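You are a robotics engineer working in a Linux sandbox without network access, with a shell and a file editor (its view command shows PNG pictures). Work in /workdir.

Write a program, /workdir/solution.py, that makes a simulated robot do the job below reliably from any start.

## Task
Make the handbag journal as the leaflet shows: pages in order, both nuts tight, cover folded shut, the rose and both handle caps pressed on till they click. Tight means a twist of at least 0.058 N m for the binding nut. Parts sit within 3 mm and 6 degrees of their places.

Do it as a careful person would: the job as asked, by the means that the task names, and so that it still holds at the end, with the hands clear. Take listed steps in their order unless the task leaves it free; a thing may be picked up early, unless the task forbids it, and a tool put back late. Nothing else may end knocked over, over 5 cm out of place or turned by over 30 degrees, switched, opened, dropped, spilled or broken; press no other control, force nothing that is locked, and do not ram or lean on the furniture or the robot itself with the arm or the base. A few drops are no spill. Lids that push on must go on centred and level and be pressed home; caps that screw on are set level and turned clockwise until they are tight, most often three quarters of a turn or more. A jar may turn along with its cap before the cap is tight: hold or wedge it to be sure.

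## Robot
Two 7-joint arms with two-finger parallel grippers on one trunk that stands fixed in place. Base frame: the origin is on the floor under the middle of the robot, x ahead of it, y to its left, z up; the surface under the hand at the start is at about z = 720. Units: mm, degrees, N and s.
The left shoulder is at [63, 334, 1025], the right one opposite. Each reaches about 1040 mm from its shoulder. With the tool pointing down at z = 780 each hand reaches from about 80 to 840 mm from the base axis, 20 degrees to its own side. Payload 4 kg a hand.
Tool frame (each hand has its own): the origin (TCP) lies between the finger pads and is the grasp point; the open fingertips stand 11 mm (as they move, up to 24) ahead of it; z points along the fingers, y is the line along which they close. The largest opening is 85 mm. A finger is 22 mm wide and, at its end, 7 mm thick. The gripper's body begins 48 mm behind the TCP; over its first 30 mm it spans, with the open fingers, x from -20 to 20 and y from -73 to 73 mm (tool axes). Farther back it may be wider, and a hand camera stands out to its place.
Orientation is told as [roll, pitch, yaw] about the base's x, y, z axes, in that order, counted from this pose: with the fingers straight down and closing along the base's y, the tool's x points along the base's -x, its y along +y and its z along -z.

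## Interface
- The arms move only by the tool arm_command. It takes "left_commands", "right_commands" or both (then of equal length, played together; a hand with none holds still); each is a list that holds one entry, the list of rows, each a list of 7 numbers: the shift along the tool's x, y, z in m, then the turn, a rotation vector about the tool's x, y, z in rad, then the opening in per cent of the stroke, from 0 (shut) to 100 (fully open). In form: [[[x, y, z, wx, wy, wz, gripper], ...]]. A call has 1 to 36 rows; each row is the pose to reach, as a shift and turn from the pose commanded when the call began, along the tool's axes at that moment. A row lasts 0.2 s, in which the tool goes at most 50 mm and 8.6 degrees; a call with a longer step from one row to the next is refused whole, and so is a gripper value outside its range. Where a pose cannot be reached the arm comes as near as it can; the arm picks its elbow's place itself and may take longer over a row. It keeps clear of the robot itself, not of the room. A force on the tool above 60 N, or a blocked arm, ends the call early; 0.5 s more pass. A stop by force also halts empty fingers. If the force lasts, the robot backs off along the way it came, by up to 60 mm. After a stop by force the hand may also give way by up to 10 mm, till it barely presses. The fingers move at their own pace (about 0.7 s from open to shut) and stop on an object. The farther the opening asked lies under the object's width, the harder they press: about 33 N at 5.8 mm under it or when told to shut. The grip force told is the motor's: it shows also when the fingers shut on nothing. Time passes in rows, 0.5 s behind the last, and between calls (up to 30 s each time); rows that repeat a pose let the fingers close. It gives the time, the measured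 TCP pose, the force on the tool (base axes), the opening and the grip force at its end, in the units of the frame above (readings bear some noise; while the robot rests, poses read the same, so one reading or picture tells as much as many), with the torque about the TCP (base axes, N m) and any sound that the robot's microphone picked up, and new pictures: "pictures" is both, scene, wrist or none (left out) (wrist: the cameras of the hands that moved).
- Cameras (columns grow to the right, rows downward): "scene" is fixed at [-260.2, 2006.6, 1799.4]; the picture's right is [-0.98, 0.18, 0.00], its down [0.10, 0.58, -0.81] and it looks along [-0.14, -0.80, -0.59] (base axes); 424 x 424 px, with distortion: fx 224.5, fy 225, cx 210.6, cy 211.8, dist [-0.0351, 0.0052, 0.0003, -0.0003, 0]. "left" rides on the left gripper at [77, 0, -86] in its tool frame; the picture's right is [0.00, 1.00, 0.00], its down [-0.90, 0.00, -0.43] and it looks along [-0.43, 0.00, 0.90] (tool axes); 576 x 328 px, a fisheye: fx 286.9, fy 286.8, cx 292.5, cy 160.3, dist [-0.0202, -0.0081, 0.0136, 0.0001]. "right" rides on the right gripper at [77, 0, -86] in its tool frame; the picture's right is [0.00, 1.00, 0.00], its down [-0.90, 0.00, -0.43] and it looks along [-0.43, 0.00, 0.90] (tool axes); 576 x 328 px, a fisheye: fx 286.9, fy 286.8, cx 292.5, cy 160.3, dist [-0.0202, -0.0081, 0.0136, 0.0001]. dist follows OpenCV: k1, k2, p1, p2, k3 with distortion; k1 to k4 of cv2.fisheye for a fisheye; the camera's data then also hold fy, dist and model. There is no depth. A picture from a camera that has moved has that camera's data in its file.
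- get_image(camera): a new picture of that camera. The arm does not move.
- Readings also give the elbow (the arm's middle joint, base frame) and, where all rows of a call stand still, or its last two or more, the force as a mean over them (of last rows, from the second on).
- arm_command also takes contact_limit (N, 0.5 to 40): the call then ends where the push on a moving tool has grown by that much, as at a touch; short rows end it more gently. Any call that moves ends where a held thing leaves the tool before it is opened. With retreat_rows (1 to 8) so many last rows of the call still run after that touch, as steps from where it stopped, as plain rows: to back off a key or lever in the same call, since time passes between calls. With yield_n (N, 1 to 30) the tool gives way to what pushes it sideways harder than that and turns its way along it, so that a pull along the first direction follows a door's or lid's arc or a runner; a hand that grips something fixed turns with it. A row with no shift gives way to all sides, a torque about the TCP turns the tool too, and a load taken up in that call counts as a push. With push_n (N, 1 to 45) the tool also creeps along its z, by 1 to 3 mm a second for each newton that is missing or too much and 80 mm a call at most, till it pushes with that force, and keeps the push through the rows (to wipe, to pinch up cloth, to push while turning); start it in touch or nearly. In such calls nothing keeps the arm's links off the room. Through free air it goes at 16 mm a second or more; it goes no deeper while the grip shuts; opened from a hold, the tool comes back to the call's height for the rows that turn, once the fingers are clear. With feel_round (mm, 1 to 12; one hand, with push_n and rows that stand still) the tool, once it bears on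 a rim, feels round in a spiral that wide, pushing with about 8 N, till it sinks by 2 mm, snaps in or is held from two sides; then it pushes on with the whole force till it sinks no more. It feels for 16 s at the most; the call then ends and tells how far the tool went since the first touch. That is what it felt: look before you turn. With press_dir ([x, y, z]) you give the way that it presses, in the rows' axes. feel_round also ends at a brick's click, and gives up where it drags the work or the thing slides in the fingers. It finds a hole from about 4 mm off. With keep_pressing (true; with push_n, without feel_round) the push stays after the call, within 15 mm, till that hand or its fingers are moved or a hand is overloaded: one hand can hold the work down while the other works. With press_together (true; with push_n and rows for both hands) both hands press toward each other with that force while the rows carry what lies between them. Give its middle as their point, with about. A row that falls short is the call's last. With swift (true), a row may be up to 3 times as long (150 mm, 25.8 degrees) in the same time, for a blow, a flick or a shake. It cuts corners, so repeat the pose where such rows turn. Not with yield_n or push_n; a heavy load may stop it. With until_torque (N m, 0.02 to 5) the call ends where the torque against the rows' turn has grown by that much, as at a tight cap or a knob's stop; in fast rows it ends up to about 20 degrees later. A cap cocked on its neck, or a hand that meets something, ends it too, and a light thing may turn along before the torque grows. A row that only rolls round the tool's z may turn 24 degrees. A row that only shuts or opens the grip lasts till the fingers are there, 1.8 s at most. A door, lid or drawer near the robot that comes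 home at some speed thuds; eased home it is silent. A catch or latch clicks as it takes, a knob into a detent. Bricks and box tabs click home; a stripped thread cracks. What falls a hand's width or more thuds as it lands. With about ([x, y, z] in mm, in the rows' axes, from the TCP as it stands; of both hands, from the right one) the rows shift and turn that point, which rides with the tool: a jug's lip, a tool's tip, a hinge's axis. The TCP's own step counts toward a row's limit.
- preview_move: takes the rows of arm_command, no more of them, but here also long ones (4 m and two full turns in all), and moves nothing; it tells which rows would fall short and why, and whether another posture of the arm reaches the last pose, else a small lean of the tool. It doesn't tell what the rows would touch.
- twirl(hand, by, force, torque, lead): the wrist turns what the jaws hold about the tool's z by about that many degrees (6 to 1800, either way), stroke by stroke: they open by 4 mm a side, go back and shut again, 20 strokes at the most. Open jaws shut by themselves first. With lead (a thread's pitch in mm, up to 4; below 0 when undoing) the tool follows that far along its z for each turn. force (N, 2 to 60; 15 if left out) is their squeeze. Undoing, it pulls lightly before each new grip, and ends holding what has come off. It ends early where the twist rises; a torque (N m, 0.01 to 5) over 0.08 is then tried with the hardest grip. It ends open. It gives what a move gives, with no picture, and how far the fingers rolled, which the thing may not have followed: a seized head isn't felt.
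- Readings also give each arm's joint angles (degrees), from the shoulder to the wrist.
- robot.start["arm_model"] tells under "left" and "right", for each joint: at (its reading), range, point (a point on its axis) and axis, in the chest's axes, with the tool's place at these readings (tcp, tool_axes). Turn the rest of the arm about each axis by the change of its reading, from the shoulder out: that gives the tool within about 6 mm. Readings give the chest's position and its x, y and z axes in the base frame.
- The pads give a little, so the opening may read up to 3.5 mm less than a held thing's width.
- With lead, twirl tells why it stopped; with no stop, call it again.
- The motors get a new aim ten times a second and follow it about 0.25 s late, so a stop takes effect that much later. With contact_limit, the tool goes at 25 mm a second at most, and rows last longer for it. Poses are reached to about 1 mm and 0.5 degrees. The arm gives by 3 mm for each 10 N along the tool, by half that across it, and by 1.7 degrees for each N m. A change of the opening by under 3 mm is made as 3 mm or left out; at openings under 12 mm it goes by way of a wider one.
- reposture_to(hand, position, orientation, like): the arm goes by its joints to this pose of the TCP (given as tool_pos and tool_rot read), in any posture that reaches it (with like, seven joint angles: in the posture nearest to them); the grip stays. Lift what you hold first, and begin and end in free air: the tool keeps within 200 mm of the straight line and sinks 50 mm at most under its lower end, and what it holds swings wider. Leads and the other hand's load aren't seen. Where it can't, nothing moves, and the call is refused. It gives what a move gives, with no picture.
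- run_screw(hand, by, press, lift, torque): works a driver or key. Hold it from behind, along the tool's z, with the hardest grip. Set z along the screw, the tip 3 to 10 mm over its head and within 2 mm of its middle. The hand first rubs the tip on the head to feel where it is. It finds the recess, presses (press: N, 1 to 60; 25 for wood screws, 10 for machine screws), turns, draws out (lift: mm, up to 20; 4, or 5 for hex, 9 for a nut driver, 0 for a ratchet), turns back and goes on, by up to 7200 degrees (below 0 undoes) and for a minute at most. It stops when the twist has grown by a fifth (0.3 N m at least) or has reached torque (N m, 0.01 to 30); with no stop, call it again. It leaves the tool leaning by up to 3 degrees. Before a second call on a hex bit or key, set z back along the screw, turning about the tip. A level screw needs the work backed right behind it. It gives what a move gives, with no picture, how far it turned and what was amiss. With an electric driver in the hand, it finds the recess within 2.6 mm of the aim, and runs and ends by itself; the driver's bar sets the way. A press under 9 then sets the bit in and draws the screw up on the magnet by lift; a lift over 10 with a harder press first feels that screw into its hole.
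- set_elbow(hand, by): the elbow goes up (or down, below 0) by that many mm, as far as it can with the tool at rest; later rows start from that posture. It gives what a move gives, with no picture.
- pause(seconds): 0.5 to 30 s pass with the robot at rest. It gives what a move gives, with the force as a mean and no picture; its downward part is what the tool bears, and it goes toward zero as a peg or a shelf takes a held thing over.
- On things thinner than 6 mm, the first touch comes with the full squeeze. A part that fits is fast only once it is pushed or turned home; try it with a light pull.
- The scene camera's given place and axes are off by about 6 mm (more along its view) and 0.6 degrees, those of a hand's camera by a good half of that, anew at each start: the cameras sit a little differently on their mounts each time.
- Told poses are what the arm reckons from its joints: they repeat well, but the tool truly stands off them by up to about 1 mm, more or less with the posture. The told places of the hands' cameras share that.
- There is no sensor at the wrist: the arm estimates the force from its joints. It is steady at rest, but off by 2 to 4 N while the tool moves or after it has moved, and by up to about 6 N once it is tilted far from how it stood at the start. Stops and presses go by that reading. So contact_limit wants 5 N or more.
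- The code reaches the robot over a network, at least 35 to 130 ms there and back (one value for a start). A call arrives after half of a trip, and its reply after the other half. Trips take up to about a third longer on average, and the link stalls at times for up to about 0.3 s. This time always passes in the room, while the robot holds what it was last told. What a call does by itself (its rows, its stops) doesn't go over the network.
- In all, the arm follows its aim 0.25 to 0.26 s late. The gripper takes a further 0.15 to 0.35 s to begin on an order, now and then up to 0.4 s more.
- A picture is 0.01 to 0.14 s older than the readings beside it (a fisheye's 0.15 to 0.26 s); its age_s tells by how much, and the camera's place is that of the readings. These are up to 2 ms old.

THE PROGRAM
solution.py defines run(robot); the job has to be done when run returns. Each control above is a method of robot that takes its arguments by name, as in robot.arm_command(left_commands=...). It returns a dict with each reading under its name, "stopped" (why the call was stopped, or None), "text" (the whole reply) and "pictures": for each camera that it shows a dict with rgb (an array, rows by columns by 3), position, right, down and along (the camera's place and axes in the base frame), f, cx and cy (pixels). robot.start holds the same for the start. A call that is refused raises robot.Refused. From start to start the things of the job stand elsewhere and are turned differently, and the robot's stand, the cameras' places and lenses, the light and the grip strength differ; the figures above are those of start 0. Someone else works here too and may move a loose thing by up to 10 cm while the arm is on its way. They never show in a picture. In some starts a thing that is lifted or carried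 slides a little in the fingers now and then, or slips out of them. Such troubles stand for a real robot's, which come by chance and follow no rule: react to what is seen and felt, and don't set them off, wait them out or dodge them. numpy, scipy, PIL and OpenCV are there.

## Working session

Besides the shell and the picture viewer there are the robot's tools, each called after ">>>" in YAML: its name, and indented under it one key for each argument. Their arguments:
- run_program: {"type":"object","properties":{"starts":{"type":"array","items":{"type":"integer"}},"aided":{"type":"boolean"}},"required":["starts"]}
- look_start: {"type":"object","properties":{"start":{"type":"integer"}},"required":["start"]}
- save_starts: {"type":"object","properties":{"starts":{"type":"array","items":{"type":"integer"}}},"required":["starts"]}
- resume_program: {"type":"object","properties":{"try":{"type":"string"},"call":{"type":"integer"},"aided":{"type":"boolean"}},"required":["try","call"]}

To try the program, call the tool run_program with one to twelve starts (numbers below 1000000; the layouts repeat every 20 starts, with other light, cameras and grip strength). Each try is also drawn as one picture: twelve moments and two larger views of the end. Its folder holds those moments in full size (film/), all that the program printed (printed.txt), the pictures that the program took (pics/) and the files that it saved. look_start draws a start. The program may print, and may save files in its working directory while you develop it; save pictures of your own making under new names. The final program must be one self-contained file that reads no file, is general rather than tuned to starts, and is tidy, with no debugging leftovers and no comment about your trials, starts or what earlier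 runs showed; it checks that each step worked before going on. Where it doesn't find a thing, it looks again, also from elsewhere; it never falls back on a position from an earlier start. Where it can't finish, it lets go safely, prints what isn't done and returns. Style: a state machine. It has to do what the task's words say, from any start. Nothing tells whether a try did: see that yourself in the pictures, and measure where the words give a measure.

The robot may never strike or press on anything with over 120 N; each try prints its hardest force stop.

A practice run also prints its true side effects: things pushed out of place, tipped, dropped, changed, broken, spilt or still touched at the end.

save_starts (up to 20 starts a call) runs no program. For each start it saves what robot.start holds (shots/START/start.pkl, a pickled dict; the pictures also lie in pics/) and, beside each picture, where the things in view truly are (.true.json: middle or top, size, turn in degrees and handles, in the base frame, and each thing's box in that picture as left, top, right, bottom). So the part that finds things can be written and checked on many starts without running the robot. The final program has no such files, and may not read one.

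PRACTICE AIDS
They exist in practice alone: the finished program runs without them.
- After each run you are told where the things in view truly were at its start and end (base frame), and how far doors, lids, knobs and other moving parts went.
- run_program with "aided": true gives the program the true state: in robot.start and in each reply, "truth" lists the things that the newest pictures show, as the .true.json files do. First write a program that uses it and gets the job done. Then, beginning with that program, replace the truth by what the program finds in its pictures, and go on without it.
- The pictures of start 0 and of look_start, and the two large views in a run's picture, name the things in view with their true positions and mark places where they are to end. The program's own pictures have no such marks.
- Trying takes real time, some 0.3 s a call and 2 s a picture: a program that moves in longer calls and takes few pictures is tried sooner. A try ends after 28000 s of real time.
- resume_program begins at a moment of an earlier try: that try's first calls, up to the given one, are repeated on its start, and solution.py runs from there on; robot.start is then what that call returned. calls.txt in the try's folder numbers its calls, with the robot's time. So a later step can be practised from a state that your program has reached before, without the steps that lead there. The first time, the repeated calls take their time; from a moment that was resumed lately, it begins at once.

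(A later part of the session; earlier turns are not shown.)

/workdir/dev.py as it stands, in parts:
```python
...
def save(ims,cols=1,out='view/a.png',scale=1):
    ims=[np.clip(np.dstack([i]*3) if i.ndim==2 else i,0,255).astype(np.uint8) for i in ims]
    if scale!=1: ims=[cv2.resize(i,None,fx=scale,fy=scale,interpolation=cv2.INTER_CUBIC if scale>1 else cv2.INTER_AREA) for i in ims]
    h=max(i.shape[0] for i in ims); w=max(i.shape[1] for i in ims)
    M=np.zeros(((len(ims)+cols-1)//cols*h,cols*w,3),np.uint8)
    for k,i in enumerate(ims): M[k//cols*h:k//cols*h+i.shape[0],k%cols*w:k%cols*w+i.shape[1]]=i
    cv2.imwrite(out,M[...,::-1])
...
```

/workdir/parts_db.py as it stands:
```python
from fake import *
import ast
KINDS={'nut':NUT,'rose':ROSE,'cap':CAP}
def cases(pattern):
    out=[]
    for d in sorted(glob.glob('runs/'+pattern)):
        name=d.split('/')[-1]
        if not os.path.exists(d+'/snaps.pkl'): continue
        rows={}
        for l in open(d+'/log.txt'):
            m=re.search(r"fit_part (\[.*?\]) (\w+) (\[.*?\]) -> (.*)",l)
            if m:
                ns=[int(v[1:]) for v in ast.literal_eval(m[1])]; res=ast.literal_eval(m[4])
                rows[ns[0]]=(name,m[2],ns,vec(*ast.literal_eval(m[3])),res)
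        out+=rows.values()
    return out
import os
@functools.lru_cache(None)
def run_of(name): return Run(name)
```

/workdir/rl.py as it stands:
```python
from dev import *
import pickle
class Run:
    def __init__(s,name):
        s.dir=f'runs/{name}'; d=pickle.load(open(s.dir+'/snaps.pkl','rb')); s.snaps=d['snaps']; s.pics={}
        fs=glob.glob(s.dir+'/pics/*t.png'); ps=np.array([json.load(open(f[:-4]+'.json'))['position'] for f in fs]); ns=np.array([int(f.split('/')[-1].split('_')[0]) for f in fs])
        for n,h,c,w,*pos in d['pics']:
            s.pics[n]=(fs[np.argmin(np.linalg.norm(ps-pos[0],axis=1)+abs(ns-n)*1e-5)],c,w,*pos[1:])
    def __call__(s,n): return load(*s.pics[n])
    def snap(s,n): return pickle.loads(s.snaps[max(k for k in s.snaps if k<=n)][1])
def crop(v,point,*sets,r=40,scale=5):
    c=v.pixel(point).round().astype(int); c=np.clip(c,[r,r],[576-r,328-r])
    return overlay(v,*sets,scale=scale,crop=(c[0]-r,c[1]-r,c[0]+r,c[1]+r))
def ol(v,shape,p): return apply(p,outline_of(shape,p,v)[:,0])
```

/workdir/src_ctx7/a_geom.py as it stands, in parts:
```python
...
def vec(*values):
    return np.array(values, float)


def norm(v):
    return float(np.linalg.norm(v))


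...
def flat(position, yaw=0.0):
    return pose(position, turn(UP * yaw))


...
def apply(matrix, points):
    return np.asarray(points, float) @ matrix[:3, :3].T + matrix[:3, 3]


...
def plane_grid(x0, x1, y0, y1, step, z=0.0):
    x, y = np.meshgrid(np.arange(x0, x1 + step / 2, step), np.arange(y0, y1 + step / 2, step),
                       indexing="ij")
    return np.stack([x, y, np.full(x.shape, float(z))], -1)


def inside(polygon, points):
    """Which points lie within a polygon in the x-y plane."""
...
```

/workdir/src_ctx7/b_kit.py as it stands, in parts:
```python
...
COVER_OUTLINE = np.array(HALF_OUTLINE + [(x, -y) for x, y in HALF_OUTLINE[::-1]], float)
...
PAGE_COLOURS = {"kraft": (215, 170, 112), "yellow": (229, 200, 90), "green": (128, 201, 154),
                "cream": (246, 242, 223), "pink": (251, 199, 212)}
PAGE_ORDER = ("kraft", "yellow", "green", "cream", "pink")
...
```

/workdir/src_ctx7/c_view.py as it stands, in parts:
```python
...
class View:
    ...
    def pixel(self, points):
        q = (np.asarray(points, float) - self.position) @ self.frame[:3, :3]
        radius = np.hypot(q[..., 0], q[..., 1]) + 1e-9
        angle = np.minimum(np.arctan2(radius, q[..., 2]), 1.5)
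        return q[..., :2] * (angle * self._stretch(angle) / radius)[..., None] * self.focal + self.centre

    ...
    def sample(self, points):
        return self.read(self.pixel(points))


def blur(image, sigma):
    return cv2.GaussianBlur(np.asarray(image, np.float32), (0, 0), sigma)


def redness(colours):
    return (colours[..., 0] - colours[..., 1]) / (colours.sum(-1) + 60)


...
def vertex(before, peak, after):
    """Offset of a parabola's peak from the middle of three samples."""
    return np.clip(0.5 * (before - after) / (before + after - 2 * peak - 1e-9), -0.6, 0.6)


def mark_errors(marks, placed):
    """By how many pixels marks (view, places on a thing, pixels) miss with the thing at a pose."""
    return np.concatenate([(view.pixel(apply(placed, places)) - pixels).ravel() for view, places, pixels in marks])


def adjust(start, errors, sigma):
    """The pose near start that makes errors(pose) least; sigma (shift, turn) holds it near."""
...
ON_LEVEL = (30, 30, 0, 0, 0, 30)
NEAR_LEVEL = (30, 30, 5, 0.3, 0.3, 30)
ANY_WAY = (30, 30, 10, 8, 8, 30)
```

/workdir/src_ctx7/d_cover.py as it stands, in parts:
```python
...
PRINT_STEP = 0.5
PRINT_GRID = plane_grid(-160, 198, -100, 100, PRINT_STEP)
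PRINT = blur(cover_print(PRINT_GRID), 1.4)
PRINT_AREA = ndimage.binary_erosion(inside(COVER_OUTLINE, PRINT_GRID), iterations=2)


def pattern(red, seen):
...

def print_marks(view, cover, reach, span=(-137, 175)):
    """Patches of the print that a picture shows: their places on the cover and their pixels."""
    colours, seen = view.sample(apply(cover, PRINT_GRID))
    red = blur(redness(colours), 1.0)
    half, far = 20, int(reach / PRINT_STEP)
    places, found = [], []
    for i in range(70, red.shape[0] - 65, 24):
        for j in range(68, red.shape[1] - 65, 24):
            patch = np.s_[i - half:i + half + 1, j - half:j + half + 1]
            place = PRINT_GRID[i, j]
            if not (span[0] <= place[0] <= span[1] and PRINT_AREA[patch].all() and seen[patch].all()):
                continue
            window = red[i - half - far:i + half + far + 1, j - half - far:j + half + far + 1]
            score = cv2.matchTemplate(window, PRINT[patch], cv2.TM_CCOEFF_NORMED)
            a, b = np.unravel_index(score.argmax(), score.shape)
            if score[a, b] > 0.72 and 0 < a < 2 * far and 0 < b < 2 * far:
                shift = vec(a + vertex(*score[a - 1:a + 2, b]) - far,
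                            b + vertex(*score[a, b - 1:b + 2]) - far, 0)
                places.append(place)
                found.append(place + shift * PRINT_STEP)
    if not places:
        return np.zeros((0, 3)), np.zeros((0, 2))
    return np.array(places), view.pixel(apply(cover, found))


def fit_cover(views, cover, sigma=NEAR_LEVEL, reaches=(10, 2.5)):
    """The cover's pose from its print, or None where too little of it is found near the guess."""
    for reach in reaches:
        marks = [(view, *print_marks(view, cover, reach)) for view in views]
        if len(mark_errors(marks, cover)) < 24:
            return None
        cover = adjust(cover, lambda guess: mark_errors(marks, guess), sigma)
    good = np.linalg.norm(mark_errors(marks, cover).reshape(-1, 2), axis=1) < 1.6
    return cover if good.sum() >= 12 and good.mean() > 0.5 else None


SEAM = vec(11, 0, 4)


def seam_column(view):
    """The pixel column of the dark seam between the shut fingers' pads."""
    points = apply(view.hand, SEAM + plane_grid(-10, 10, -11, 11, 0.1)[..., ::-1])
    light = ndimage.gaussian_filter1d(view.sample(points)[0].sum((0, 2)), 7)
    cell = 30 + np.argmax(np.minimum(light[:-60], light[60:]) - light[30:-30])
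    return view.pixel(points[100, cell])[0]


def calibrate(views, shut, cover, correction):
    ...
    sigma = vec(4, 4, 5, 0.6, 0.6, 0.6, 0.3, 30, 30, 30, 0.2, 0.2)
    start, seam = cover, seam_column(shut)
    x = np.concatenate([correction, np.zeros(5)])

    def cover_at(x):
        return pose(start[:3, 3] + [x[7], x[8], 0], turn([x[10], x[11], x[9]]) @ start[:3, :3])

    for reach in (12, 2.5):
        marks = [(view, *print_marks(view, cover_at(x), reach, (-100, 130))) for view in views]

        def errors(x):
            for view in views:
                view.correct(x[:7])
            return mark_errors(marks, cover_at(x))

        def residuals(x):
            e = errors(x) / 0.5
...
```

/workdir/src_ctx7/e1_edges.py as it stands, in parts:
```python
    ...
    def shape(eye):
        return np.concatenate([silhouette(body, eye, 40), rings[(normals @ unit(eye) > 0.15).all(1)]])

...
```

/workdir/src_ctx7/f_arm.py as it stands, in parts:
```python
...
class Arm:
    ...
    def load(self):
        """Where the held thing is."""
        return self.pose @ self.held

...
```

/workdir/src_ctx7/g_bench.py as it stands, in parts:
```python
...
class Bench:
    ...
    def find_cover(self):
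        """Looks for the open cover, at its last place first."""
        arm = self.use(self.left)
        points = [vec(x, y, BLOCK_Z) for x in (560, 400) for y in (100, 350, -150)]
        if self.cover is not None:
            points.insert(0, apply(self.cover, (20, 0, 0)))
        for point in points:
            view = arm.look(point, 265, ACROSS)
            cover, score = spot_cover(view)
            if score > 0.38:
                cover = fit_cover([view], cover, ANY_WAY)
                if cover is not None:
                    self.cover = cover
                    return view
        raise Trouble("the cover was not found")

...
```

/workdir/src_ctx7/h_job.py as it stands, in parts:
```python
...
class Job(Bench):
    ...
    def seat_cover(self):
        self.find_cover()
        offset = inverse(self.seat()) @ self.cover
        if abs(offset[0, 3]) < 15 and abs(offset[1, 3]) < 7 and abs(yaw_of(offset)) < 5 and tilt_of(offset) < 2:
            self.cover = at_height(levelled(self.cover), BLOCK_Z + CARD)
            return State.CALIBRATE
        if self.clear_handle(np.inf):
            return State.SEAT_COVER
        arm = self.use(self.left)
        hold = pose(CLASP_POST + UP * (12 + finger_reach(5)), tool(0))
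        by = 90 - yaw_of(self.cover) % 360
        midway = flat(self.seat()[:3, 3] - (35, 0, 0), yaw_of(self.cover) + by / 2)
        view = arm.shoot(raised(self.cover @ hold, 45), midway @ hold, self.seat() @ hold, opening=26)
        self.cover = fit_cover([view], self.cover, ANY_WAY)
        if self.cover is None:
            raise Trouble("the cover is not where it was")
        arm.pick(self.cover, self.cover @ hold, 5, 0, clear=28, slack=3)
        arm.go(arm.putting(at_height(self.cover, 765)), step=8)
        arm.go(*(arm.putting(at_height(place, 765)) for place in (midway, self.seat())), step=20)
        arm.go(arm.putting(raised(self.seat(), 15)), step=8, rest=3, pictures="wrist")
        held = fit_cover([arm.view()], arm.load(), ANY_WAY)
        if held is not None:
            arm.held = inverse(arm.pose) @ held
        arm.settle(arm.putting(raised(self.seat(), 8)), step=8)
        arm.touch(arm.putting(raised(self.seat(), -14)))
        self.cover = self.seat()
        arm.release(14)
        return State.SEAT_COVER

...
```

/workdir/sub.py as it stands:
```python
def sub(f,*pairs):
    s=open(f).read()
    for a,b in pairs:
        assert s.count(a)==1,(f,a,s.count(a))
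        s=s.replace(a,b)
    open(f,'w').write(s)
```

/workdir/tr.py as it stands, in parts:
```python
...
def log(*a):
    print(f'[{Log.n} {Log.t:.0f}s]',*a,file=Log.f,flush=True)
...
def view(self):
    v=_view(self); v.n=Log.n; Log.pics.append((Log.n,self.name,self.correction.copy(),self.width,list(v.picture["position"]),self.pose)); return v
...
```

```bash
cd /workdir && grep -h "XX" runs/026_*/log.txt | cut -c1-150; grep -n "XX\|==" runs/026_start28/log.txt | cut -c1-120 | head -40
```

```text
[370 778s] XX Trouble the cap is not where it was
[208 412s] XX Trouble the flap does not lie shut over the clasp post
[355 729s] XX Trouble the cap did not click
[425 888s] XX Trouble the cap is not where it was
[441 924s] XX Trouble the cap is not where it was
[56 150s] XX Trouble the left arm stopped: stopped in row 3 (left hand): the held thing left the tool; the commanded pose is now the measured one
[79 185s] XX Trouble the yellow page does not lie on the stack
[161 317s] XX Trouble the left arm stopped: stopped in row 3 (left hand): the held thing left the tool; the commanded pose is now the measured one
[165 323s] XX Trouble the nut does not sit on its post
[185 366s] XX Trouble the left arm stopped: stopped in row 3 (left hand): the held thing left the tool; the commanded pose is now the measured one
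[371 813s] XX Trouble the fingers did not close on the part
[384 844s] XX Trouble the handle has slid in the fingers
[394 867s] XX Trouble the cover is not where it was
[39 98s] XX Trouble the fingers did not close on the part
[70 149s] XX Trouble the yellow page did not go over the posts
[127 233s] XX Trouble the left arm stopped: stopped in row 3 (left hand): the held thing left the tool; the commanded pose is now the measured one
[104 200s] XX Trouble the left arm stopped: stopped in row 4 (left hand): the held thing left the tool; the commanded pose is now the measured one
[111 210s] XX Trouble the pink page does not lie on the stack
[163 300s] XX Trouble the nut is not where it was
[369 796s] XX Trouble the rose did not go on its post
[381 815s] XX Trouble the rose did not click
[122 245s] XX Trouble the left arm stopped: stopped in row 3 (left hand): the held thing left the tool; the commanded pose is now the measured one
[129 255s] XX Trouble the pink page does not lie on the stack
[185 351s] XX Trouble the left arm stopped: stopped in row 3 (left hand): the held thing left the tool; the commanded pose is now the measured one
[189 356s] XX Trouble the nut does not sit on its post
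[411 876s] XX Trouble the left arm stopped: stopped in row 15 (left hand): the held thing left the tool; the commanded pose is now the measured one
[418 885s] XX Trouble the rose did not click
[548 1190s] XX Trouble the rose would not stand upright
[16 48s] XX Trouble the cover's print was not found in all pictures
[33 89s] XX Trouble the cover's print was not found in all pictures
[50 129s] XX Trouble the cover's print was not found in all pictures
[343 774s] XX Trouble the flap does not lie shut over the clasp post
1:[0 0s] == SURVEY real 0
7:[2 12s] == SEAT_COVER real 18
10:[3 16s] == CALIBRATE real 26
18:[30 77s] == SEAT_COVER real 98
21:[31 81s] == CALIBRATE real 102
22:[31 81s] == STACK_PAGES real 102
28:[39 98s] XX Trouble the fingers did not close on the part
30:[41 101s] == STACK_PAGES real 123
43:[59 131s] == STACK_PAGES real 169
51:[70 149s] XX Trouble the yellow page did not go over the posts
54:[76 157s] == STACK_PAGES real 233
59:[82 166s] == STACK_PAGES real 242
72:[101 195s] == STACK_PAGES real 287
85:[120 222s] == STACK_PAGES real 335
91:[127 233s] XX Trouble the left arm stopped: stopped in row 3 (left hand): the held thing left the tool; the commanded
```

```bash
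cd /workdir && grep -h " touch " -B1 runs/026_start28/log.txt | cut -c1-330 | tail -22
```

```text
[62 135s]    fit_page V62 ([379.3, -168.1, 739.4], 88.9, 0.0) -> ([378.8, -168.9, 737.7], 89.1, 0.6)
[64 138s]    left touch ([338.8, -168.3, 761.8], -0.9, 180.0) ([338.8, -168.3, 752.8], -0.9, 180.0) -> False ([339.0, -168.0, 752.4], -0.8, 179.8) w 66.4 F [-0.2, -1.0, 1.2] q [61, 53, 1, 78, -1, 47, -58]
--
[68 145s]    fit_cover ['V68'] ([546.1, -7.1, 735.0], 89.2, 0.0) -> ([546.1, -7.3, 735.0], 89.1, 0.0)
[70 149s]    left touch ([505.3, 13.9, 777.0], -0.1, 177.6) ([505.3, 13.9, 759.0], -0.1, 177.6) -> True ([504.9, 13.5, 764.1], -0.2, 178.0) w 53.6 F [0.2, -1.3, 1.0] q [37, 50, 1, 83, 0, 47, -36]
[70 149s] XX Trouble the yellow page did not go over the posts
[74 155s]    left touch ([339.0, -168.5, 752.5], -0.9, 179.6) -> True ([339.2, -168.9, 760.8], -0.5, 179.3) w 53.6 F [-2.9, -3.7, -0.2] q [61, 53, 2, 77, -2, 49, -58]
--
[85 171s]    fit_page V85 ([384.1, 200.4, 737.3], 89.1, 0.0) -> ([384.0, 201.2, 737.2], 89.1, 1.1)
[87 174s]    left touch ([344.1, 201.9, 761.2], -0.9, 180.0) ([344.1, 201.9, 752.2], -0.9, 180.0) -> False ([343.8, 201.8, 752.7], -0.7, 179.6) w 66.4 F [-1.3, -2.2, -0.9] q [24, 35, 0, 131, -1, 13, -22]
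--
[91 180s]    fit_cover ['V91'] ([535.5, -9.9, 735.0], 85.1, 0.0) -> ([535.6, -10.6, 735.0], 85.1, 0.0)
[93 184s]    left touch ([497.4, 13.8, 777.9], -4.9, 179.0) ([497.4, 13.8, 762.9], -4.9, 179.0) -> False ([497.3, 13.7, 762.1], -5.1, 179.0) w 53.6 F [-2.1, -1.0, 1.3] q [37, 50, 1, 85, -1, 45, -30]
--
[104 200s]    fit_page V104 ([380.7, -76.5, 739.5], 89.1, 0.0) -> ([380.4, -76.7, 737.8], 89.1, 1.0)
[106 203s]    left touch ([340.4, -76.0, 761.9], -0.9, 180.0) ([340.4, -76.0, 752.9], -0.9, 180.0) -> False ([340.2, -76.7, 752.6], -0.8, 179.8) w 66.4 F [-1.2, -0.4, 0.9] q [57, 46, 3, 96, -4, 37, -50]
--
[110 209s]    fit_cover ['V110'] ([535.1, -13.1, 735.0], 86.0, 0.0) -> ([535.1, -13.2, 735.0], 86.0, 0.0)
[112 212s]    left touch ([496.3, 10.5, 777.8], -4.5, 179.4) ([496.3, 10.5, 765.8], -4.5, 179.4) -> False ([496.8, 10.4, 765.5], -4.7, 179.4) w 53.6 F [-2.2, -0.2, 0.0] q [37, 49, 2, 85, -2, 45, -29]
--
[123 227s]    fit_page V123 ([382.8, 108.2, 738.8], 89.0, 0.0) -> ([382.7, 108.7, 737.6], 89.1, 1.3)
[125 230s]    left touch ([342.7, 109.3, 761.6], -0.9, 180.0) ([342.7, 109.3, 752.6], -0.9, 180.0) -> False ([342.5, 109.1, 753.0], -0.8, 180.0) w 66.4 F [1.4, 0.2, 1.4] q [39, 37, 2, 123, -5, 19, -32]
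```

```bash
cd /workdir && sed -n 22,30p runs/026_start28/log.txt | cut -c1-330; sed -n 30,42p runs/026_start28/calls.txt | cut -c1-260; grep -h "   !" runs/026_*/log.txt | sed -e 's/^\[[^]]*\]//' -e 's/[0-9.]\+/#/g' | cut -c1-220 | sort | uniq -c | sort -rn | head -20
```

```text
[31 81s] == STACK_PAGES real 102
[32 84s]    spot_pages V32 -> [[2.43, ([380.5, -74.1, 739.7], 89.2, 0.0), [254.77000427246094, 254.74000549316406, 224.17999267578125]], [2.55, ([382.9, 108.6, 737.9], 89.1, 0.0), [254.6199951171875, 217.4600067138672, 219.4499969482422]], [2.5, ([381.6, 16.9, 738.3], 89.1, 0.0), [235.88999938964844, 178.32000732421875, 107.9000
[33 88s]    spot_pages V33 -> [[2.58, ([380.3, -76.3, 738.8], 89.2, 0.0), [254.66000366210938, 254.6699981689453, 232.72000122070312]], [2.54, ([379.0, -168.0, 738.7], 89.1, 0.0), [253.99000549316406, 219.3300018310547, 92.20999908447266]], [2.53, ([382.8, 107.4, 738.0], 89.2, 0.0), [254.66000366210938, 206.75999450683594, 207.3
[35 93s]    fit_page V35 ([381.6, 16.9, 738.3], 89.1, 0.0) -> ([381.2, 16.2, 737.4], 89.1, 0.6)
[37 96s]    left touch ([341.2, 16.8, 761.5], -0.9, 180.0) ([341.2, 16.8, 752.5], -0.9, 180.0) -> True ([341.1, 16.6, 753.8], -1.0, 179.9) w 66.4 F [-0.7, -2.0, 0.0] q [48, 41, 1, 111, -1, 27, -45]
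[39 98s]    left grip 52.0 -> None ([341.1, 16.3, 757.6], -1.0, 179.9) w 52.4 F [-0.5, -1.0, -0.6] q [48, 40, 1, 111, -1, 28, -45]
[39 98s] XX Trouble the fingers did not close on the part
[40 99s]    left grip 58.4 -> None ([341.2, 16.4, 757.6], -1.0, 179.9) w 58.4 F [-0.5, -0.9, -0.7] q [48, 40, 1, 111, -1, 28, -45]
[41 101s] == STACK_PAGES real 123
30 77.2 s arm_command
31 80.6 s arm_command
32 84.4 s arm_command
33 88.3 s arm_command
34 91.3 s arm_command
35 92.6 s arm_command
36 93.9 s arm_command
37 96.1 s arm_command
38 96.9 s arm_command
39 98.2 s arm_command
40 99.2 s arm_command
41 100.6 s arm_command
42 101.3 s arm_command
     44     ! get_image taken
     20     ! twirl fingers rolled: #|strokes: #|stopped: the twist at the wrist rose to the torque asked for
     15     ! arm_command heard: snap
      8     ! arm_command stopped in row # (left hand): the held thing left the tool; the commanded pose is now the measured one
      1     ! arm_command the right tool went since the first touch: [-#, #, -#]|stopped in row # (right hand): it sank and bears again, or is held from two sides; the commanded pose is now the measured one
      1     ! arm_command stopped in row # (right hand): the held thing left the tool; the commanded pose is now the measured one
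```

```bash
cd /workdir && cat > t.py <<'E'
from sub import sub
sub('src/d_cover.py',
('''    points = apply(view.hand, SEAM + plane_grid(-10, 10, -11, 11, 0.1)[..., ::-1])
    light = ndimage.gaussian_filter1d(view.sample(points)[0].sum((0, 2)), 7)
    cell = 30 + np.argmax(np.minimum(light[:-60], light[60:]) - light[30:-30])
    return view.pixel(points[100, cell])[0]
''','''    points = apply(view.hand, SEAM + plane_grid(-10, 10, -18, 18, 0.1)[..., ::-1])
    light = ndimage.gaussian_filter1d(view.sample(points)[0].sum((0, 2)), 7)
    pads, fingers = np.minimum(light[50:-110], light[110:-50]), np.maximum(light[:-160], light[160:])
    return view.pixel(points[100, 80 + np.argmax(2 * pads - fingers - light[80:-80])])[0]
'''),
('''def print_marks(view, cover, reach, span=(-137, 175)):
    """Patches of the print that a picture shows: their places on the cover and their pixels."""
    colours, seen = view.sample(apply(cover, PRINT_GRID))
    red = blur(redness(colours), 1.0)
    half, far = 20, int(reach / PRINT_STEP)
    places, found = [], []
    for i in range(70, red.shape[0] - 65, 24):
        for j in range(68, red.shape[1] - 65, 24):
            patch = np.s_[i - half:i + half + 1, j - half:j + half + 1]
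            place = PRINT_GRID[i, j]
            if not (span[0] <= place[0] <= span[1] and PRINT_AREA[patch].all() and seen[patch].all()):
                continue
            window = red[i - half - far:i + half + far + 1, j - half - far:j + half + far + 1]
            score = cv2.matchTemplate(window, PRINT[patch], cv2.TM_CCOEFF_NORMED)
            a, b = np.unravel_index(score.argmax(), score.shape)
            if score[a, b] > 0.72 and 0 < a < 2 * far and 0 < b < 2 * far:
                shift = vec(a + vertex(*score[a - 1:a + 2, b]) - far,
                            b + vertex(*score[a, b - 1:b + 2]) - far, 0)
                places.append(place)
                found.append(place + shift * PRINT_STEP)
    if not places:
        return np.zeros((0, 3)), np.zeros((0, 2))
    return np.array(places), view.pixel(apply(cover, found))


def fit_cover(views, cover, sigma=NEAR_LEVEL, reaches=(10, 2.5)):
    """The cover's pose from its print, or None where too little of it is found near the guess."""
    for reach in reaches:
        marks = [(view, *print_marks(view, cover, reach)) for view in views]
        if len(mark_errors(marks, cover)) < 24:
            return None
        cover = adjust(cover, lambda guess: mark_errors(marks, guess), sigma)
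    good = np.linalg.norm(mark_errors(marks, cover).reshape(-1, 2), axis=1) < 1.6
    return cover if good.sum() >= 12 and good.mean() > 0.5 else None
''','''def print_marks(view, cover, reach, span=(-137, 175)):
    """Patches of the print that a picture shows: their places on the cover, their pixels, and how many it should."""
    colours, seen = view.sample(apply(cover, PRINT_GRID))
    red = blur(redness(colours), 1.0)
    half, far = 20, int(reach / PRINT_STEP)
    places, found, in_sight = [], [], 0
    for i in range(70, red.shape[0] - 65, 24):
        for j in range(68, red.shape[1] - 65, 24):
            patch = np.s_[i - half:i + half + 1, j - half:j + half + 1]
            place = PRINT_GRID[i, j]
            if not (span[0] <= place[0] <= span[1] and PRINT_AREA[patch].all() and seen[patch].all()):
                continue
            in_sight += not inside(PAGE_AREA, place)
            window = red[i - half - far:i + half + far + 1, j - half - far:j + half + far + 1]
            score = cv2.matchTemplate(window, PRINT[patch], cv2.TM_CCOEFF_NORMED)
            a, b = np.unravel_index(score.argmax(), score.shape)
            if score[a, b] > 0.72 and 0 < a < 2 * far and 0 < b < 2 * far:
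                shift = vec(a + vertex(*score[a - 1:a + 2, b]) - far,
                            b + vertex(*score[a, b - 1:b + 2]) - far, 0)
                places.append(place)
                found.append(place + shift * PRINT_STEP)
    return np.reshape(places, (-1, 3)), view.pixel(apply(cover, np.reshape(found, (-1, 3)))), in_sight


def fit_cover(view, cover, sigma):
    """The cover's pose from its print, or None where too little of it is found near the guess.

    The print repeats, so part of it also matches where the cover is off by a whole pitch.
    """
    for reach in (10, 2.5):
        places, pixels, in_sight = print_marks(view, cover, reach)
        if len(places) < 12:
            return None
        cover = adjust(cover, lambda guess: mark_errors([(view, places, pixels)], guess), sigma)
    good = np.linalg.norm(view.pixel(apply(cover, places)) - pixels, axis=1) < 1.6
    fit_cover.share = (good.sum(), len(places), in_sight, (good & ~inside(PAGE_AREA, places)).sum())
    return cover if good.sum() >= max(12, 0.5 * in_sight) else None
'''),
('''marks = [(view, *print_marks(view, cover_at(x), reach, (-100, 130))) for view in views]''',
 '''marks = [(view, *print_marks(view, cover_at(x), reach, (-100, 130))[:2]) for view in views]'''),
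('''PRINT_AREA = ndimage.binary_erosion(inside(COVER_OUTLINE, PRINT_GRID), iterations=2)
''','''PRINT_AREA = ndimage.binary_erosion(inside(COVER_OUTLINE, PRINT_GRID), iterations=2)
PAGE_AREA = vec((-20, -80), (65, -80), (65, 80), (-20, 80))     # what the pages may hide
'''))
E
python3 t.py; sed -i 's/fit_cover(\[view\]/fit_cover(view/; s/fit_cover(\[arm.view()\]/fit_cover(arm.view()/' src/g_bench.py src/h_job.py; grep -n "fit_cover\|NEAR_LEVEL" src/*.py
cat > t.py <<'E'
from parts_db import *
rows=[]
for d in sorted(glob.glob('runs/026*'))+['runs/025_start0','runs/025_start2','runs/025_start13']:
    name=d.split('/')[-1]; r=Run(name); st=''
    for l in open(d+'/log.txt'):
        if '==' in l: st=l.split()[3]
        m=re.search(r"fit_cover \['V(\d+)'\] (\(.*?\)) -> (.*)",l)
        if m and m[3]!='None':
            p,yaw,tilt=ast.literal_eval(m[3]); v=r(int(m[1])); fit_cover.share=None
            c=fit_cover(v,flat(p,yaw),ANY_WAY if st in('SURVEY','SEAT_COVER','CALIBRATE') else ON_LEVEL)
            s=fit_cover.share
            rows.append((round(s[0]/s[2],2) if s else 0,name,m[1],st,[int(x) for x in s] if s else None))
rows.sort()
for x in rows[:22]: print(x)
print(len(rows),np.percentile([x[0] for x in rows],[5,25,50,75]))
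E
time python3 t.py
```

```text
src/c_view.py:153:NEAR_LEVEL = (30, 30, 5, 0.3, 0.3, 30)
src/d_cover.py:84:def fit_cover(view, cover, sigma):
src/d_cover.py:95:    fit_cover.share = (good.sum(), len(places), in_sight, (good & ~inside(PAGE_AREA, places)).sum())
src/g_bench.py:68:                cover = fit_cover(view, cover, ANY_WAY)
src/g_bench.py:92:        cover = fit_bag(view, guess, self.clasped, reach) if self.folded else fit_cover(view, guess, ON_LEVEL)
src/h_job.py:44:        self.cover = fit_cover(view, self.cover, ANY_WAY)
src/h_job.py:51:        held = fit_cover(arm.view(), arm.load(), ANY_WAY)
(np.float64(0.25), '026_start28', '91', 'STACK_PAGES', [31, 31, 125, 31])
(np.float64(0.26), '026_start28', '110', 'STACK_PAGES', [33, 33, 125, 31])
(np.float64(0.26), '026_start28', '117', 'STACK_PAGES', [33, 33, 129, 30])
(np.float64(0.26), '026_start28', '98', 'STACK_PAGES', [33, 33, 128, 30])
(np.float64(0.38), '026_start28', '79', 'STACK_PAGES', [49, 56, 129, 29])
(np.float64(0.43), '026_start28', '120', 'STACK_PAGES', [25, 25, 58, 22])
(np.float64(0.44), '026_start28', '101', 'STACK_PAGES', [25, 25, 57, 23])
(np.float64(0.69), '026_start28', '82', 'STACK_PAGES', [40, 49, 58, 14])
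(np.float64(0.81), '026_start21', '91', 'STACK_PAGES', [96, 103, 119, 95])
(np.float64(0.84), '026_start21', '69', 'STACK_PAGES', [100, 108, 119, 99])
(np.float64(0.85), '026_start21', '139', 'STACK_PAGES', [102, 112, 120, 101])
(np.float64(0.87), '026_start21', '107', 'STACK_PAGES', [104, 110, 119, 104])
(np.float64(0.89), '026_start11', '109', 'STACK_PAGES', [108, 118, 121, 108])
(np.float64(0.89), '026_start21', '123', 'STACK_PAGES', [107, 114, 120, 106])
(np.float64(0.9), '026_start37', '215', 'TIGHTEN_NUTS', [99, 99, 110, 97])
(np.float64(0.91), '025_start13', '213', 'TIGHTEN_NUTS', [100, 100, 110, 97])
(np.float64(0.91), '026_start11', '93', 'STACK_PAGES', [111, 122, 122, 110])
(np.float64(0.91), '026_start21', '114', 'STACK_PAGES', [112, 122, 123, 106])
(np.float64(0.91), '026_start39', '260', 'TIGHTEN_NUTS', [100, 100, 110, 96])
(np.float64(0.92), '025_start13', '260', 'TIGHTEN_NUTS', [101, 101, 110, 98])
(np.float64(0.92), '025_start2', '102', 'STACK_PAGES', [113, 120, 123, 113])
(np.float64(0.92), '025_start2', '74', 'STACK_PAGES', [113, 119, 123, 111])
247 [0.89 1.   1.06 1.25]
real	0m49.874s
user	0m48.397s
sys	0m2.737s
```

```bash
cd /workdir && cat > t.py <<'E'
from sub import sub
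sub('src/d_cover.py',
('''    fit_cover.share = (good.sum(), len(places), in_sight, (good & ~inside(PAGE_AREA, places)).sum())
    return cover if good.sum() >= max(12, 0.5 * in_sight) else None
''','''    return cover if (good & ~inside(PAGE_AREA, places)).sum() >= max(10, 0.55 * in_sight) else None
'''))
sub('src/c_view.py',('NEAR_LEVEL = (30, 30, 5, 0.3, 0.3, 30)\n',''))
E
python3 t.py; python3 - <<'E'
import pickle,numpy as np
d=pickle.load(open('/workdir/pagecols.pkl','rb')); print(type(d),len(d)); print(d[:3] if isinstance(d,list) else list(d.items())[:2])
E
grep -h "fit_page\|XX\|== ST" runs/026_start28/log.txt | sed -n 1,14p | cut -c1-170
```

```text
<class 'list'> 222
[('025_start0', 53, 'kraft', array([222.74484, 182.75201, 123.98645], dtype=float32), {'kraft': array([240.94999695, 202.22000122, 139.92999268]), 'yellow': array([252.94000244, 232.21000671, 108.73000336]), 'green': array([157.19000244, 247.94999695, 205.97999573]), 'cream': array([251.77000427, 253.32000732, 251.44000244]), 'pink': array([252.05999756, 241.46000671, 252.        ])}), ('025_start0', 59, 'kraft', array([213.08029, 172.87169, 114.59621], dtype=float32), {'kraft': array([240.94999695, 202.22000122, 139.92999268]), 'yellow': array([252.94000244, 232.21000671, 108.73000336]), 'green': array([157.19000244, 247.94999695, 205.97999573]), 'cream': array([251.77000427, 253.32000732, 251.44000244]), 'pink': array([252.05999756, 241.46000671, 252.        ])}), ('025_start0', 64, 'kraft', array([199.89429, 161.41782, 107.01257], dtype=float32), {'kraft': array([240.94999695, 202.22000122, 139.92999268]), 'yellow': array([252.94000244, 232.21000671, 108.73000336]), 'green': array([157.19000244, 247.94999695, 205.97999573]), 'cream': array([251.77000427, 253.32000732, 251.44000244]), 'pink': array([252.05999756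, 241.46000671, 252.        ])})]
[31 81s] == STACK_PAGES real 102
[35 93s]    fit_page V35 ([381.6, 16.9, 738.3], 89.1, 0.0) -> ([381.2, 16.2, 737.4], 89.1, 0.6)
[39 98s] XX Trouble the fingers did not close on the part
[41 101s] == STACK_PAGES real 123
[46 111s]    fit_page V46 ([381.9, 15.4, 737.9], 89.0, 0.0) -> ([381.5, 16.3, 737.5], 89.0, 0.7)
[52 120s]    fit_page V52 ([547.0, 13.7, 769.1], 89.0, 0.3) -> ([547.1, 13.6, 768.7], 89.3, 0.6)
[59 131s]    fit_page V59 ([546.4, 13.9, 738.0], 89.2, 0.0) -> ([546.9, 14.0, 738.7], 89.0, 0.8)
[59 131s] == STACK_PAGES real 169
[62 135s]    fit_page V62 ([379.3, -168.1, 739.4], 88.9, 0.0) -> ([378.8, -168.9, 737.7], 89.1, 0.6)
[68 145s]    fit_page V68 ([546.8, 13.1, 769.1], 89.1, 0.0) -> ([548.2, 12.2, 769.2], 88.3, 2.1)
[70 149s] XX Trouble the yellow page did not go over the posts
[76 157s] == STACK_PAGES real 233
[79 162s]    fit_page V79 ([537.5, 10.9, 741.0], 85.1, 0.0) -> None
[82 166s]    fit_page V82 ([537.3, 11.0, 741.0], 85.1, 0.0) -> ([537.5, 11.3, 739.6], 85.3, 1.9)
```

```bash
cd /workdir && cat > t.py <<'E'
from dev import *
d=pickle.load(open('pagecols.pkl','rb'))
refs={x[0]:x[4] for x in d}
def shade(colour):
    tint = -np.diff(colour)/np.max(colour)
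    return tint / (norm(tint) + 0.05) * (0.5 + norm(tint))
def chroma(c): return np.divide(c,np.sum(c))
rng=np.random.default_rng(0)
for nm,f in (('shade',shade),('chroma',chroma)):
    W=np.array([f(np.array(PAGE_COLOURS[n],float)) for n in PAGE_ORDER])
    for cast in (0,0.05,0.1,0.15):
        bad=0;tot=0
        for run,r in refs.items():
            for k in range(100 if cast else 1):
                g=(1+rng.uniform(-cast,cast,3))*(1+rng.uniform(-cast,cast))
                C=np.array([f(np.clip(r[n]*g,0,255)) for n in PAGE_ORDER])
                a,b=linear_sum_assignment(((W[:,None]-C)**2).sum(2)); bad+=(a!=b).any(); tot+=1
        print(nm,cast,bad,tot)
for run,r in refs.items(): print(run,[r[n].round().astype(int).tolist() for n in PAGE_ORDER])
E
python3 t.py
```

```text
shade 0 0 15
shade 0.05 0 1500
shade 0.1 0 1500
shade 0.15 9 1500
chroma 0 0 15
chroma 0.05 0 1500
chroma 0.1 0 1500
chroma 0.15 1 1500
025_start0 [[241, 202, 140], [253, 232, 109], [157, 248, 206], [252, 253, 251], [252, 241, 252]]
025_start11 [[200, 150, 94], [176, 144, 55], [116, 186, 137], [235, 219, 191], [253, 184, 195]]
025_start13 [[235, 185, 123], [254, 249, 114], [118, 204, 156], [254, 255, 254], [254, 200, 224]]
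025_start14 [[212, 156, 97], [240, 202, 86], [123, 195, 142], [251, 241, 218], [249, 190, 200]]
025_start16 [[163, 126, 80], [200, 171, 73], [79, 135, 98], [212, 204, 179], [211, 145, 156]]
025_start18 [[217, 168, 113], [222, 188, 81], [130, 208, 163], [240, 232, 218], [236, 201, 218]]
025_start2 [[227, 168, 102], [220, 177, 69], [139, 217, 149], [254, 249, 210], [254, 196, 201]]
025_start5 [[156, 125, 82], [187, 166, 78], [96, 165, 119], [190, 188, 166], [205, 140, 150]]
026_start11 [[216, 162, 102], [181, 148, 57], [125, 200, 148], [239, 223, 194], [255, 199, 211]]
026_start18 [[213, 164, 110], [223, 189, 82], [125, 202, 158], [240, 233, 219], [238, 201, 219]]
026_start23 [[179, 124, 74], [199, 150, 58], [105, 158, 111], [233, 199, 162], [220, 135, 138]]
026_start29 [[208, 161, 106], [254, 222, 100], [122, 196, 151], [254, 254, 236], [248, 175, 194]]
026_start30 [[177, 135, 85], [206, 175, 74], [97, 160, 116], [220, 210, 186], [223, 153, 164]]
026_start37 [[197, 150, 95], [238, 195, 86], [139, 223, 158], [253, 236, 197], [252, 229, 229]]
026_start39 [[166, 127, 77], [191, 164, 69], [94, 161, 116], [215, 209, 183], [208, 142, 153]]
```

>>> save_starts:
  starts: [100,101,102,103,104,105,106,107,108,109,110,111,112,113,114,115,116,117,118,119]

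```text
shots/100: start.pkl, pics/000_scene.true.json, pics/000_right.true.json, pics/000_left.true.json
shots/101: start.pkl, pics/000_scene.true.json, pics/000_right.true.json, pics/000_left.true.json
shots/102: start.pkl, pics/000_scene.true.json, pics/000_right.true.json, pics/000_left.true.json
shots/103: start.pkl, pics/000_scene.true.json, pics/000_right.true.json, pics/000_left.true.json
shots/104: start.pkl, pics/000_scene.true.json, pics/000_right.true.json, pics/000_left.true.json
shots/105: start.pkl, pics/000_scene.true.json, pics/000_right.true.json, pics/000_left.true.json
shots/106: start.pkl, pics/000_scene.true.json, pics/000_right.true.json, pics/000_left.true.json
shots/107: start.pkl, pics/000_scene.true.json, pics/000_right.true.json, pics/000_left.true.json
shots/108: start.pkl, pics/000_scene.true.json, pics/000_right.true.json, pics/000_left.true.json
shots/109: start.pkl, pics/000_scene.true.json, pics/000_right.true.json, pics/000_left.true.json
shots/110: start.pkl, pics/000_scene.true.json, pics/000_right.true.json, pics/000_left.true.json
shots/111: start.pkl, pics/000_scene.true.json, pics/000_right.true.json, pics/000_left.true.json
shots/112: start.pkl, pics/000_scene.true.json, pics/000_right.true.json, pics/000_left.true.json
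shots/113: start.pkl, pics/000_scene.true.json, pics/000_right.true.json, pics/000_left.true.json
shots/114: start.pkl, pics/000_scene.true.json, pics/000_right.true.json, pics/000_left.true.json
shots/115: start.pkl, pics/000_scene.true.json, pics/000_right.true.json, pics/000_left.true.json
shots/116: start.pkl, pics/000_scene.true.json, pics/000_right.true.json, pics/000_left.true.json
shots/117: start.pkl, pics/000_scene.true.json, pics/000_right.true.json, pics/000_left.true.json
shots/118: start.pkl, pics/000_scene.true.json, pics/000_right.true.json, pics/000_left.true.json
shots/119: start.pkl, pics/000_scene.true.json, pics/000_right.true.json, pics/000_left.true.json
```

```bash
cd /workdir && cat > t.py <<'E'
from dev import *
t=json.load(open('shots/100/pics/000_left.true.json')); 
t=t if isinstance(t,list) else t.get('things',t)
print([ (x['name'] if isinstance(x,dict) else x) for x in t][:30]); print([x for x in t if 'page' in str(x)][0])
E
python3 t.py
```

```text
['journal cover', 'board page', 'board page', 'board page', 'board page', 'board page', 'bead handle', 'binding nut', 'binding nut', 'rose button', 'handle cap', 'handle cap', 'handle rest', 'journal cover flap', 'journal cover front panel', 'pressing block']
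{'name': 'board page', 'centre': [430.0, 55.0, 735.0], 'size': [54.0, 112.0, 3.0], 'yaw': -88.0, 'tilt': 0, 'foot_top_z': [734.0, 737.0], 'box': [23, 9, 81, 98]}
```

```bash
cd /workdir && cat > t.py <<'E'
from dev import *
out=[]
for s in list(range(20))+list(range(100,120)):
  for h in('left','right'):
    t=json.load(open(f'shots/{s}/pics/000_{h}.true.json')); t=t if isinstance(t,list) else t.get('things',t)
    v=load(f'shots/{s}/pics/000_{h}.png')
    pg=[x for x in t if x['name']=='board page']
    cols=[]
    for x in sorted(pg,key=lambda x:x['centre'][1]):
        p=flat((*x['centre'][:2],737),x['yaw']+180)
        c,seen=v.sample(apply(p,plane_grid(8,18,-20,20,1)))
        cols.append(np.median(c,(0,1)).round().astype(int).tolist() if seen.mean()>.9 else None)
    if len(cols)==5 and cols[3] : out.append((cols[3][1],s,h,cols[1],cols[3]))
out.sort(reverse=True)
for x in out[:12]: print(x)
print(len(out),out[-1])
E
python3 t.py
```

```text
(255, 117, 'right', [255, 255, 255], [255, 255, 255])
(255, 112, 'right', [255, 254, 255], [255, 255, 255])
(255, 106, 'right', [255, 255, 255], [255, 255, 255])
(254, 117, 'left', [255, 255, 254], [255, 254, 255])
(254, 109, 'right', [255, 255, 255], [254, 254, 254])
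(254, 1, 'right', [255, 255, 255], [255, 254, 255])
(254, 0, 'right', [255, 255, 255], [255, 254, 255])
(253, 12, 'right', [255, 255, 255], [255, 253, 252])
(246, 103, 'right', [254, 254, 254], [255, 246, 254])
(239, 114, 'right', [255, 255, 255], [254, 239, 239])
(237, 118, 'right', [255, 255, 255], [254, 237, 249])
(236, 105, 'right', [252, 250, 251], [254, 236, 244])
57 (145, 3, 'right', None, [218, 145, 149])
```

```bash
cd /workdir && cat >> t.py <<'E'
print([x for x in out if x[1] in (0,1,11,13,14,2,5,16,18) and x[2]=='left'])
from rl import *
r=Run('025_start0'); ns=sorted(r.pics); print(ns[:40])
E
python3 t.py | tail -2; grep -h "spot_pages\|fit_page" runs/025_start0/log.txt | cut -c1-100 | head -20
```

```text
[(218, 18, 'left', [244, 236, 220], [253, 218, 234]), (211, 1, 'left', [248, 248, 228], [254, 211, 222]), (204, 0, 'left', [228, 229, 219], [229, 204, 220]), (201, 14, 'left', [254, 245, 221], [254, 201, 211]), (195, 2, 'left', [234, 216, 182], [255, 195, 200]), (193, 11, 'left', [251, 234, 203], [254, 193, 204]), (167, 16, 'left', [226, 221, 199], [227, 167, 177]), (161, 5, 'left', [203, 201, 178], [229, 161, 173])]
[0, 2, 3, 4, 6, 9, 15, 21, 23, 24, 25, 26, 27, 29, 31, 36, 37, 38, 39, 40, 42, 44, 48, 49, 50, 51, 53, 59, 64, 67, 73, 78, 81, 87, 92, 95, 101, 106, 109, 115]
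[50 131s]    spot_pages V50 -> [[2.53, ([433.9, -36.8, 737.7], 92.2, 0.0), [251.77000427246094, 253.
[51 134s]    spot_pages V51 -> [[2.5, ([434.1, -38.6, 738.5], 92.0, 0.0), [254.6300048828125, 254.61
[53 138s]    fit_page V53 ([430.4, 54.2, 736.6], 92.2, 0.0) -> ([431.0, 53.6, 737.0], 92.1, 0.6)
[59 148s]    fit_page V59 ([593.3, 70.6, 767.3], 92.7, 0.2) -> ([593.8, 70.3, 767.4], 93.0, 0.7)
[64 155s]    fit_page V64 ([594.6, 69.5, 738.2], 92.5, 0.0) -> ([594.8, 69.1, 737.9], 91.8, 0.6)
[67 161s]    fit_page V67 ([437.5, -130.4, 737.8], 92.2, 0.0) -> ([437.0, -132.0, 737.1], 92.0, 0.5)
[73 170s]    fit_page V73 ([595.2, 68.5, 768.9], 92.5, 0.0) -> ([597.1, 68.2, 768.9], 92.8, 0.4)
[78 178s]    fit_page V78 ([594.6, 69.1, 741.2], 92.5, 0.0) -> ([594.4, 68.6, 741.2], 92.0, 0.7)
[81 182s]    fit_page V81 ([423.5, 238.8, 736.9], 92.1, 0.0) -> ([424.0, 238.6, 737.1], 92.0, 0.6)
[87 191s]    fit_page V87 ([595.2, 69.8, 768.7], 92.6, 0.1) -> ([595.5, 69.8, 768.4], 92.8, 0.4)
[92 198s]    fit_page V92 ([594.5, 69.1, 744.2], 92.5, 0.0) -> ([594.3, 68.6, 744.2], 92.4, 0.1)
[95 201s]    fit_page V95 ([433.9, -36.8, 737.7], 92.2, 0.0) -> ([434.6, -38.7, 737.4], 92.1, 0.5)
[101 210s]    fit_page V101 ([594.7, 68.3, 769.2], 92.2, 0.2) -> ([594.8, 67.9, 768.8], 92.4, 0.1)
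[106 217s]    fit_page V106 ([594.3, 69.1, 747.2], 92.6, 0.0) -> ([594.2, 69.3, 747.2], 92.4, 0.2)
[109 221s]    fit_page V109 ([427.1, 146.5, 737.3], 92.1, 0.0) -> ([427.5, 146.3, 737.1], 92.0, 0.3)
[115 230s]    fit_page V115 ([593.8, 69.2, 769.2], 92.5, 0.3) -> ([594.3, 68.8, 769.2], 92.9, 0.6)
[120 236s]    fit_page V120 ([594.4, 69.2, 750.2], 92.6, 0.0) -> ([594.1, 69.6, 750.3], 92.9, 0.6)
```

```bash
cd /workdir && cat > t.py <<'E'
from rl import *
r=Run('025_start0')
save([r(n).rgb for n in (50,51,109,115)]+[load('shots/117/pics/000_left.png').rgb,load('shots/106/pics/000_right.png').rgb],2)
for n in (50,51,109,115): print(r(n).rgb.mean())
E
python3 t.py
```

```text
142.7388
121.80337
150.78487
150.81366
```

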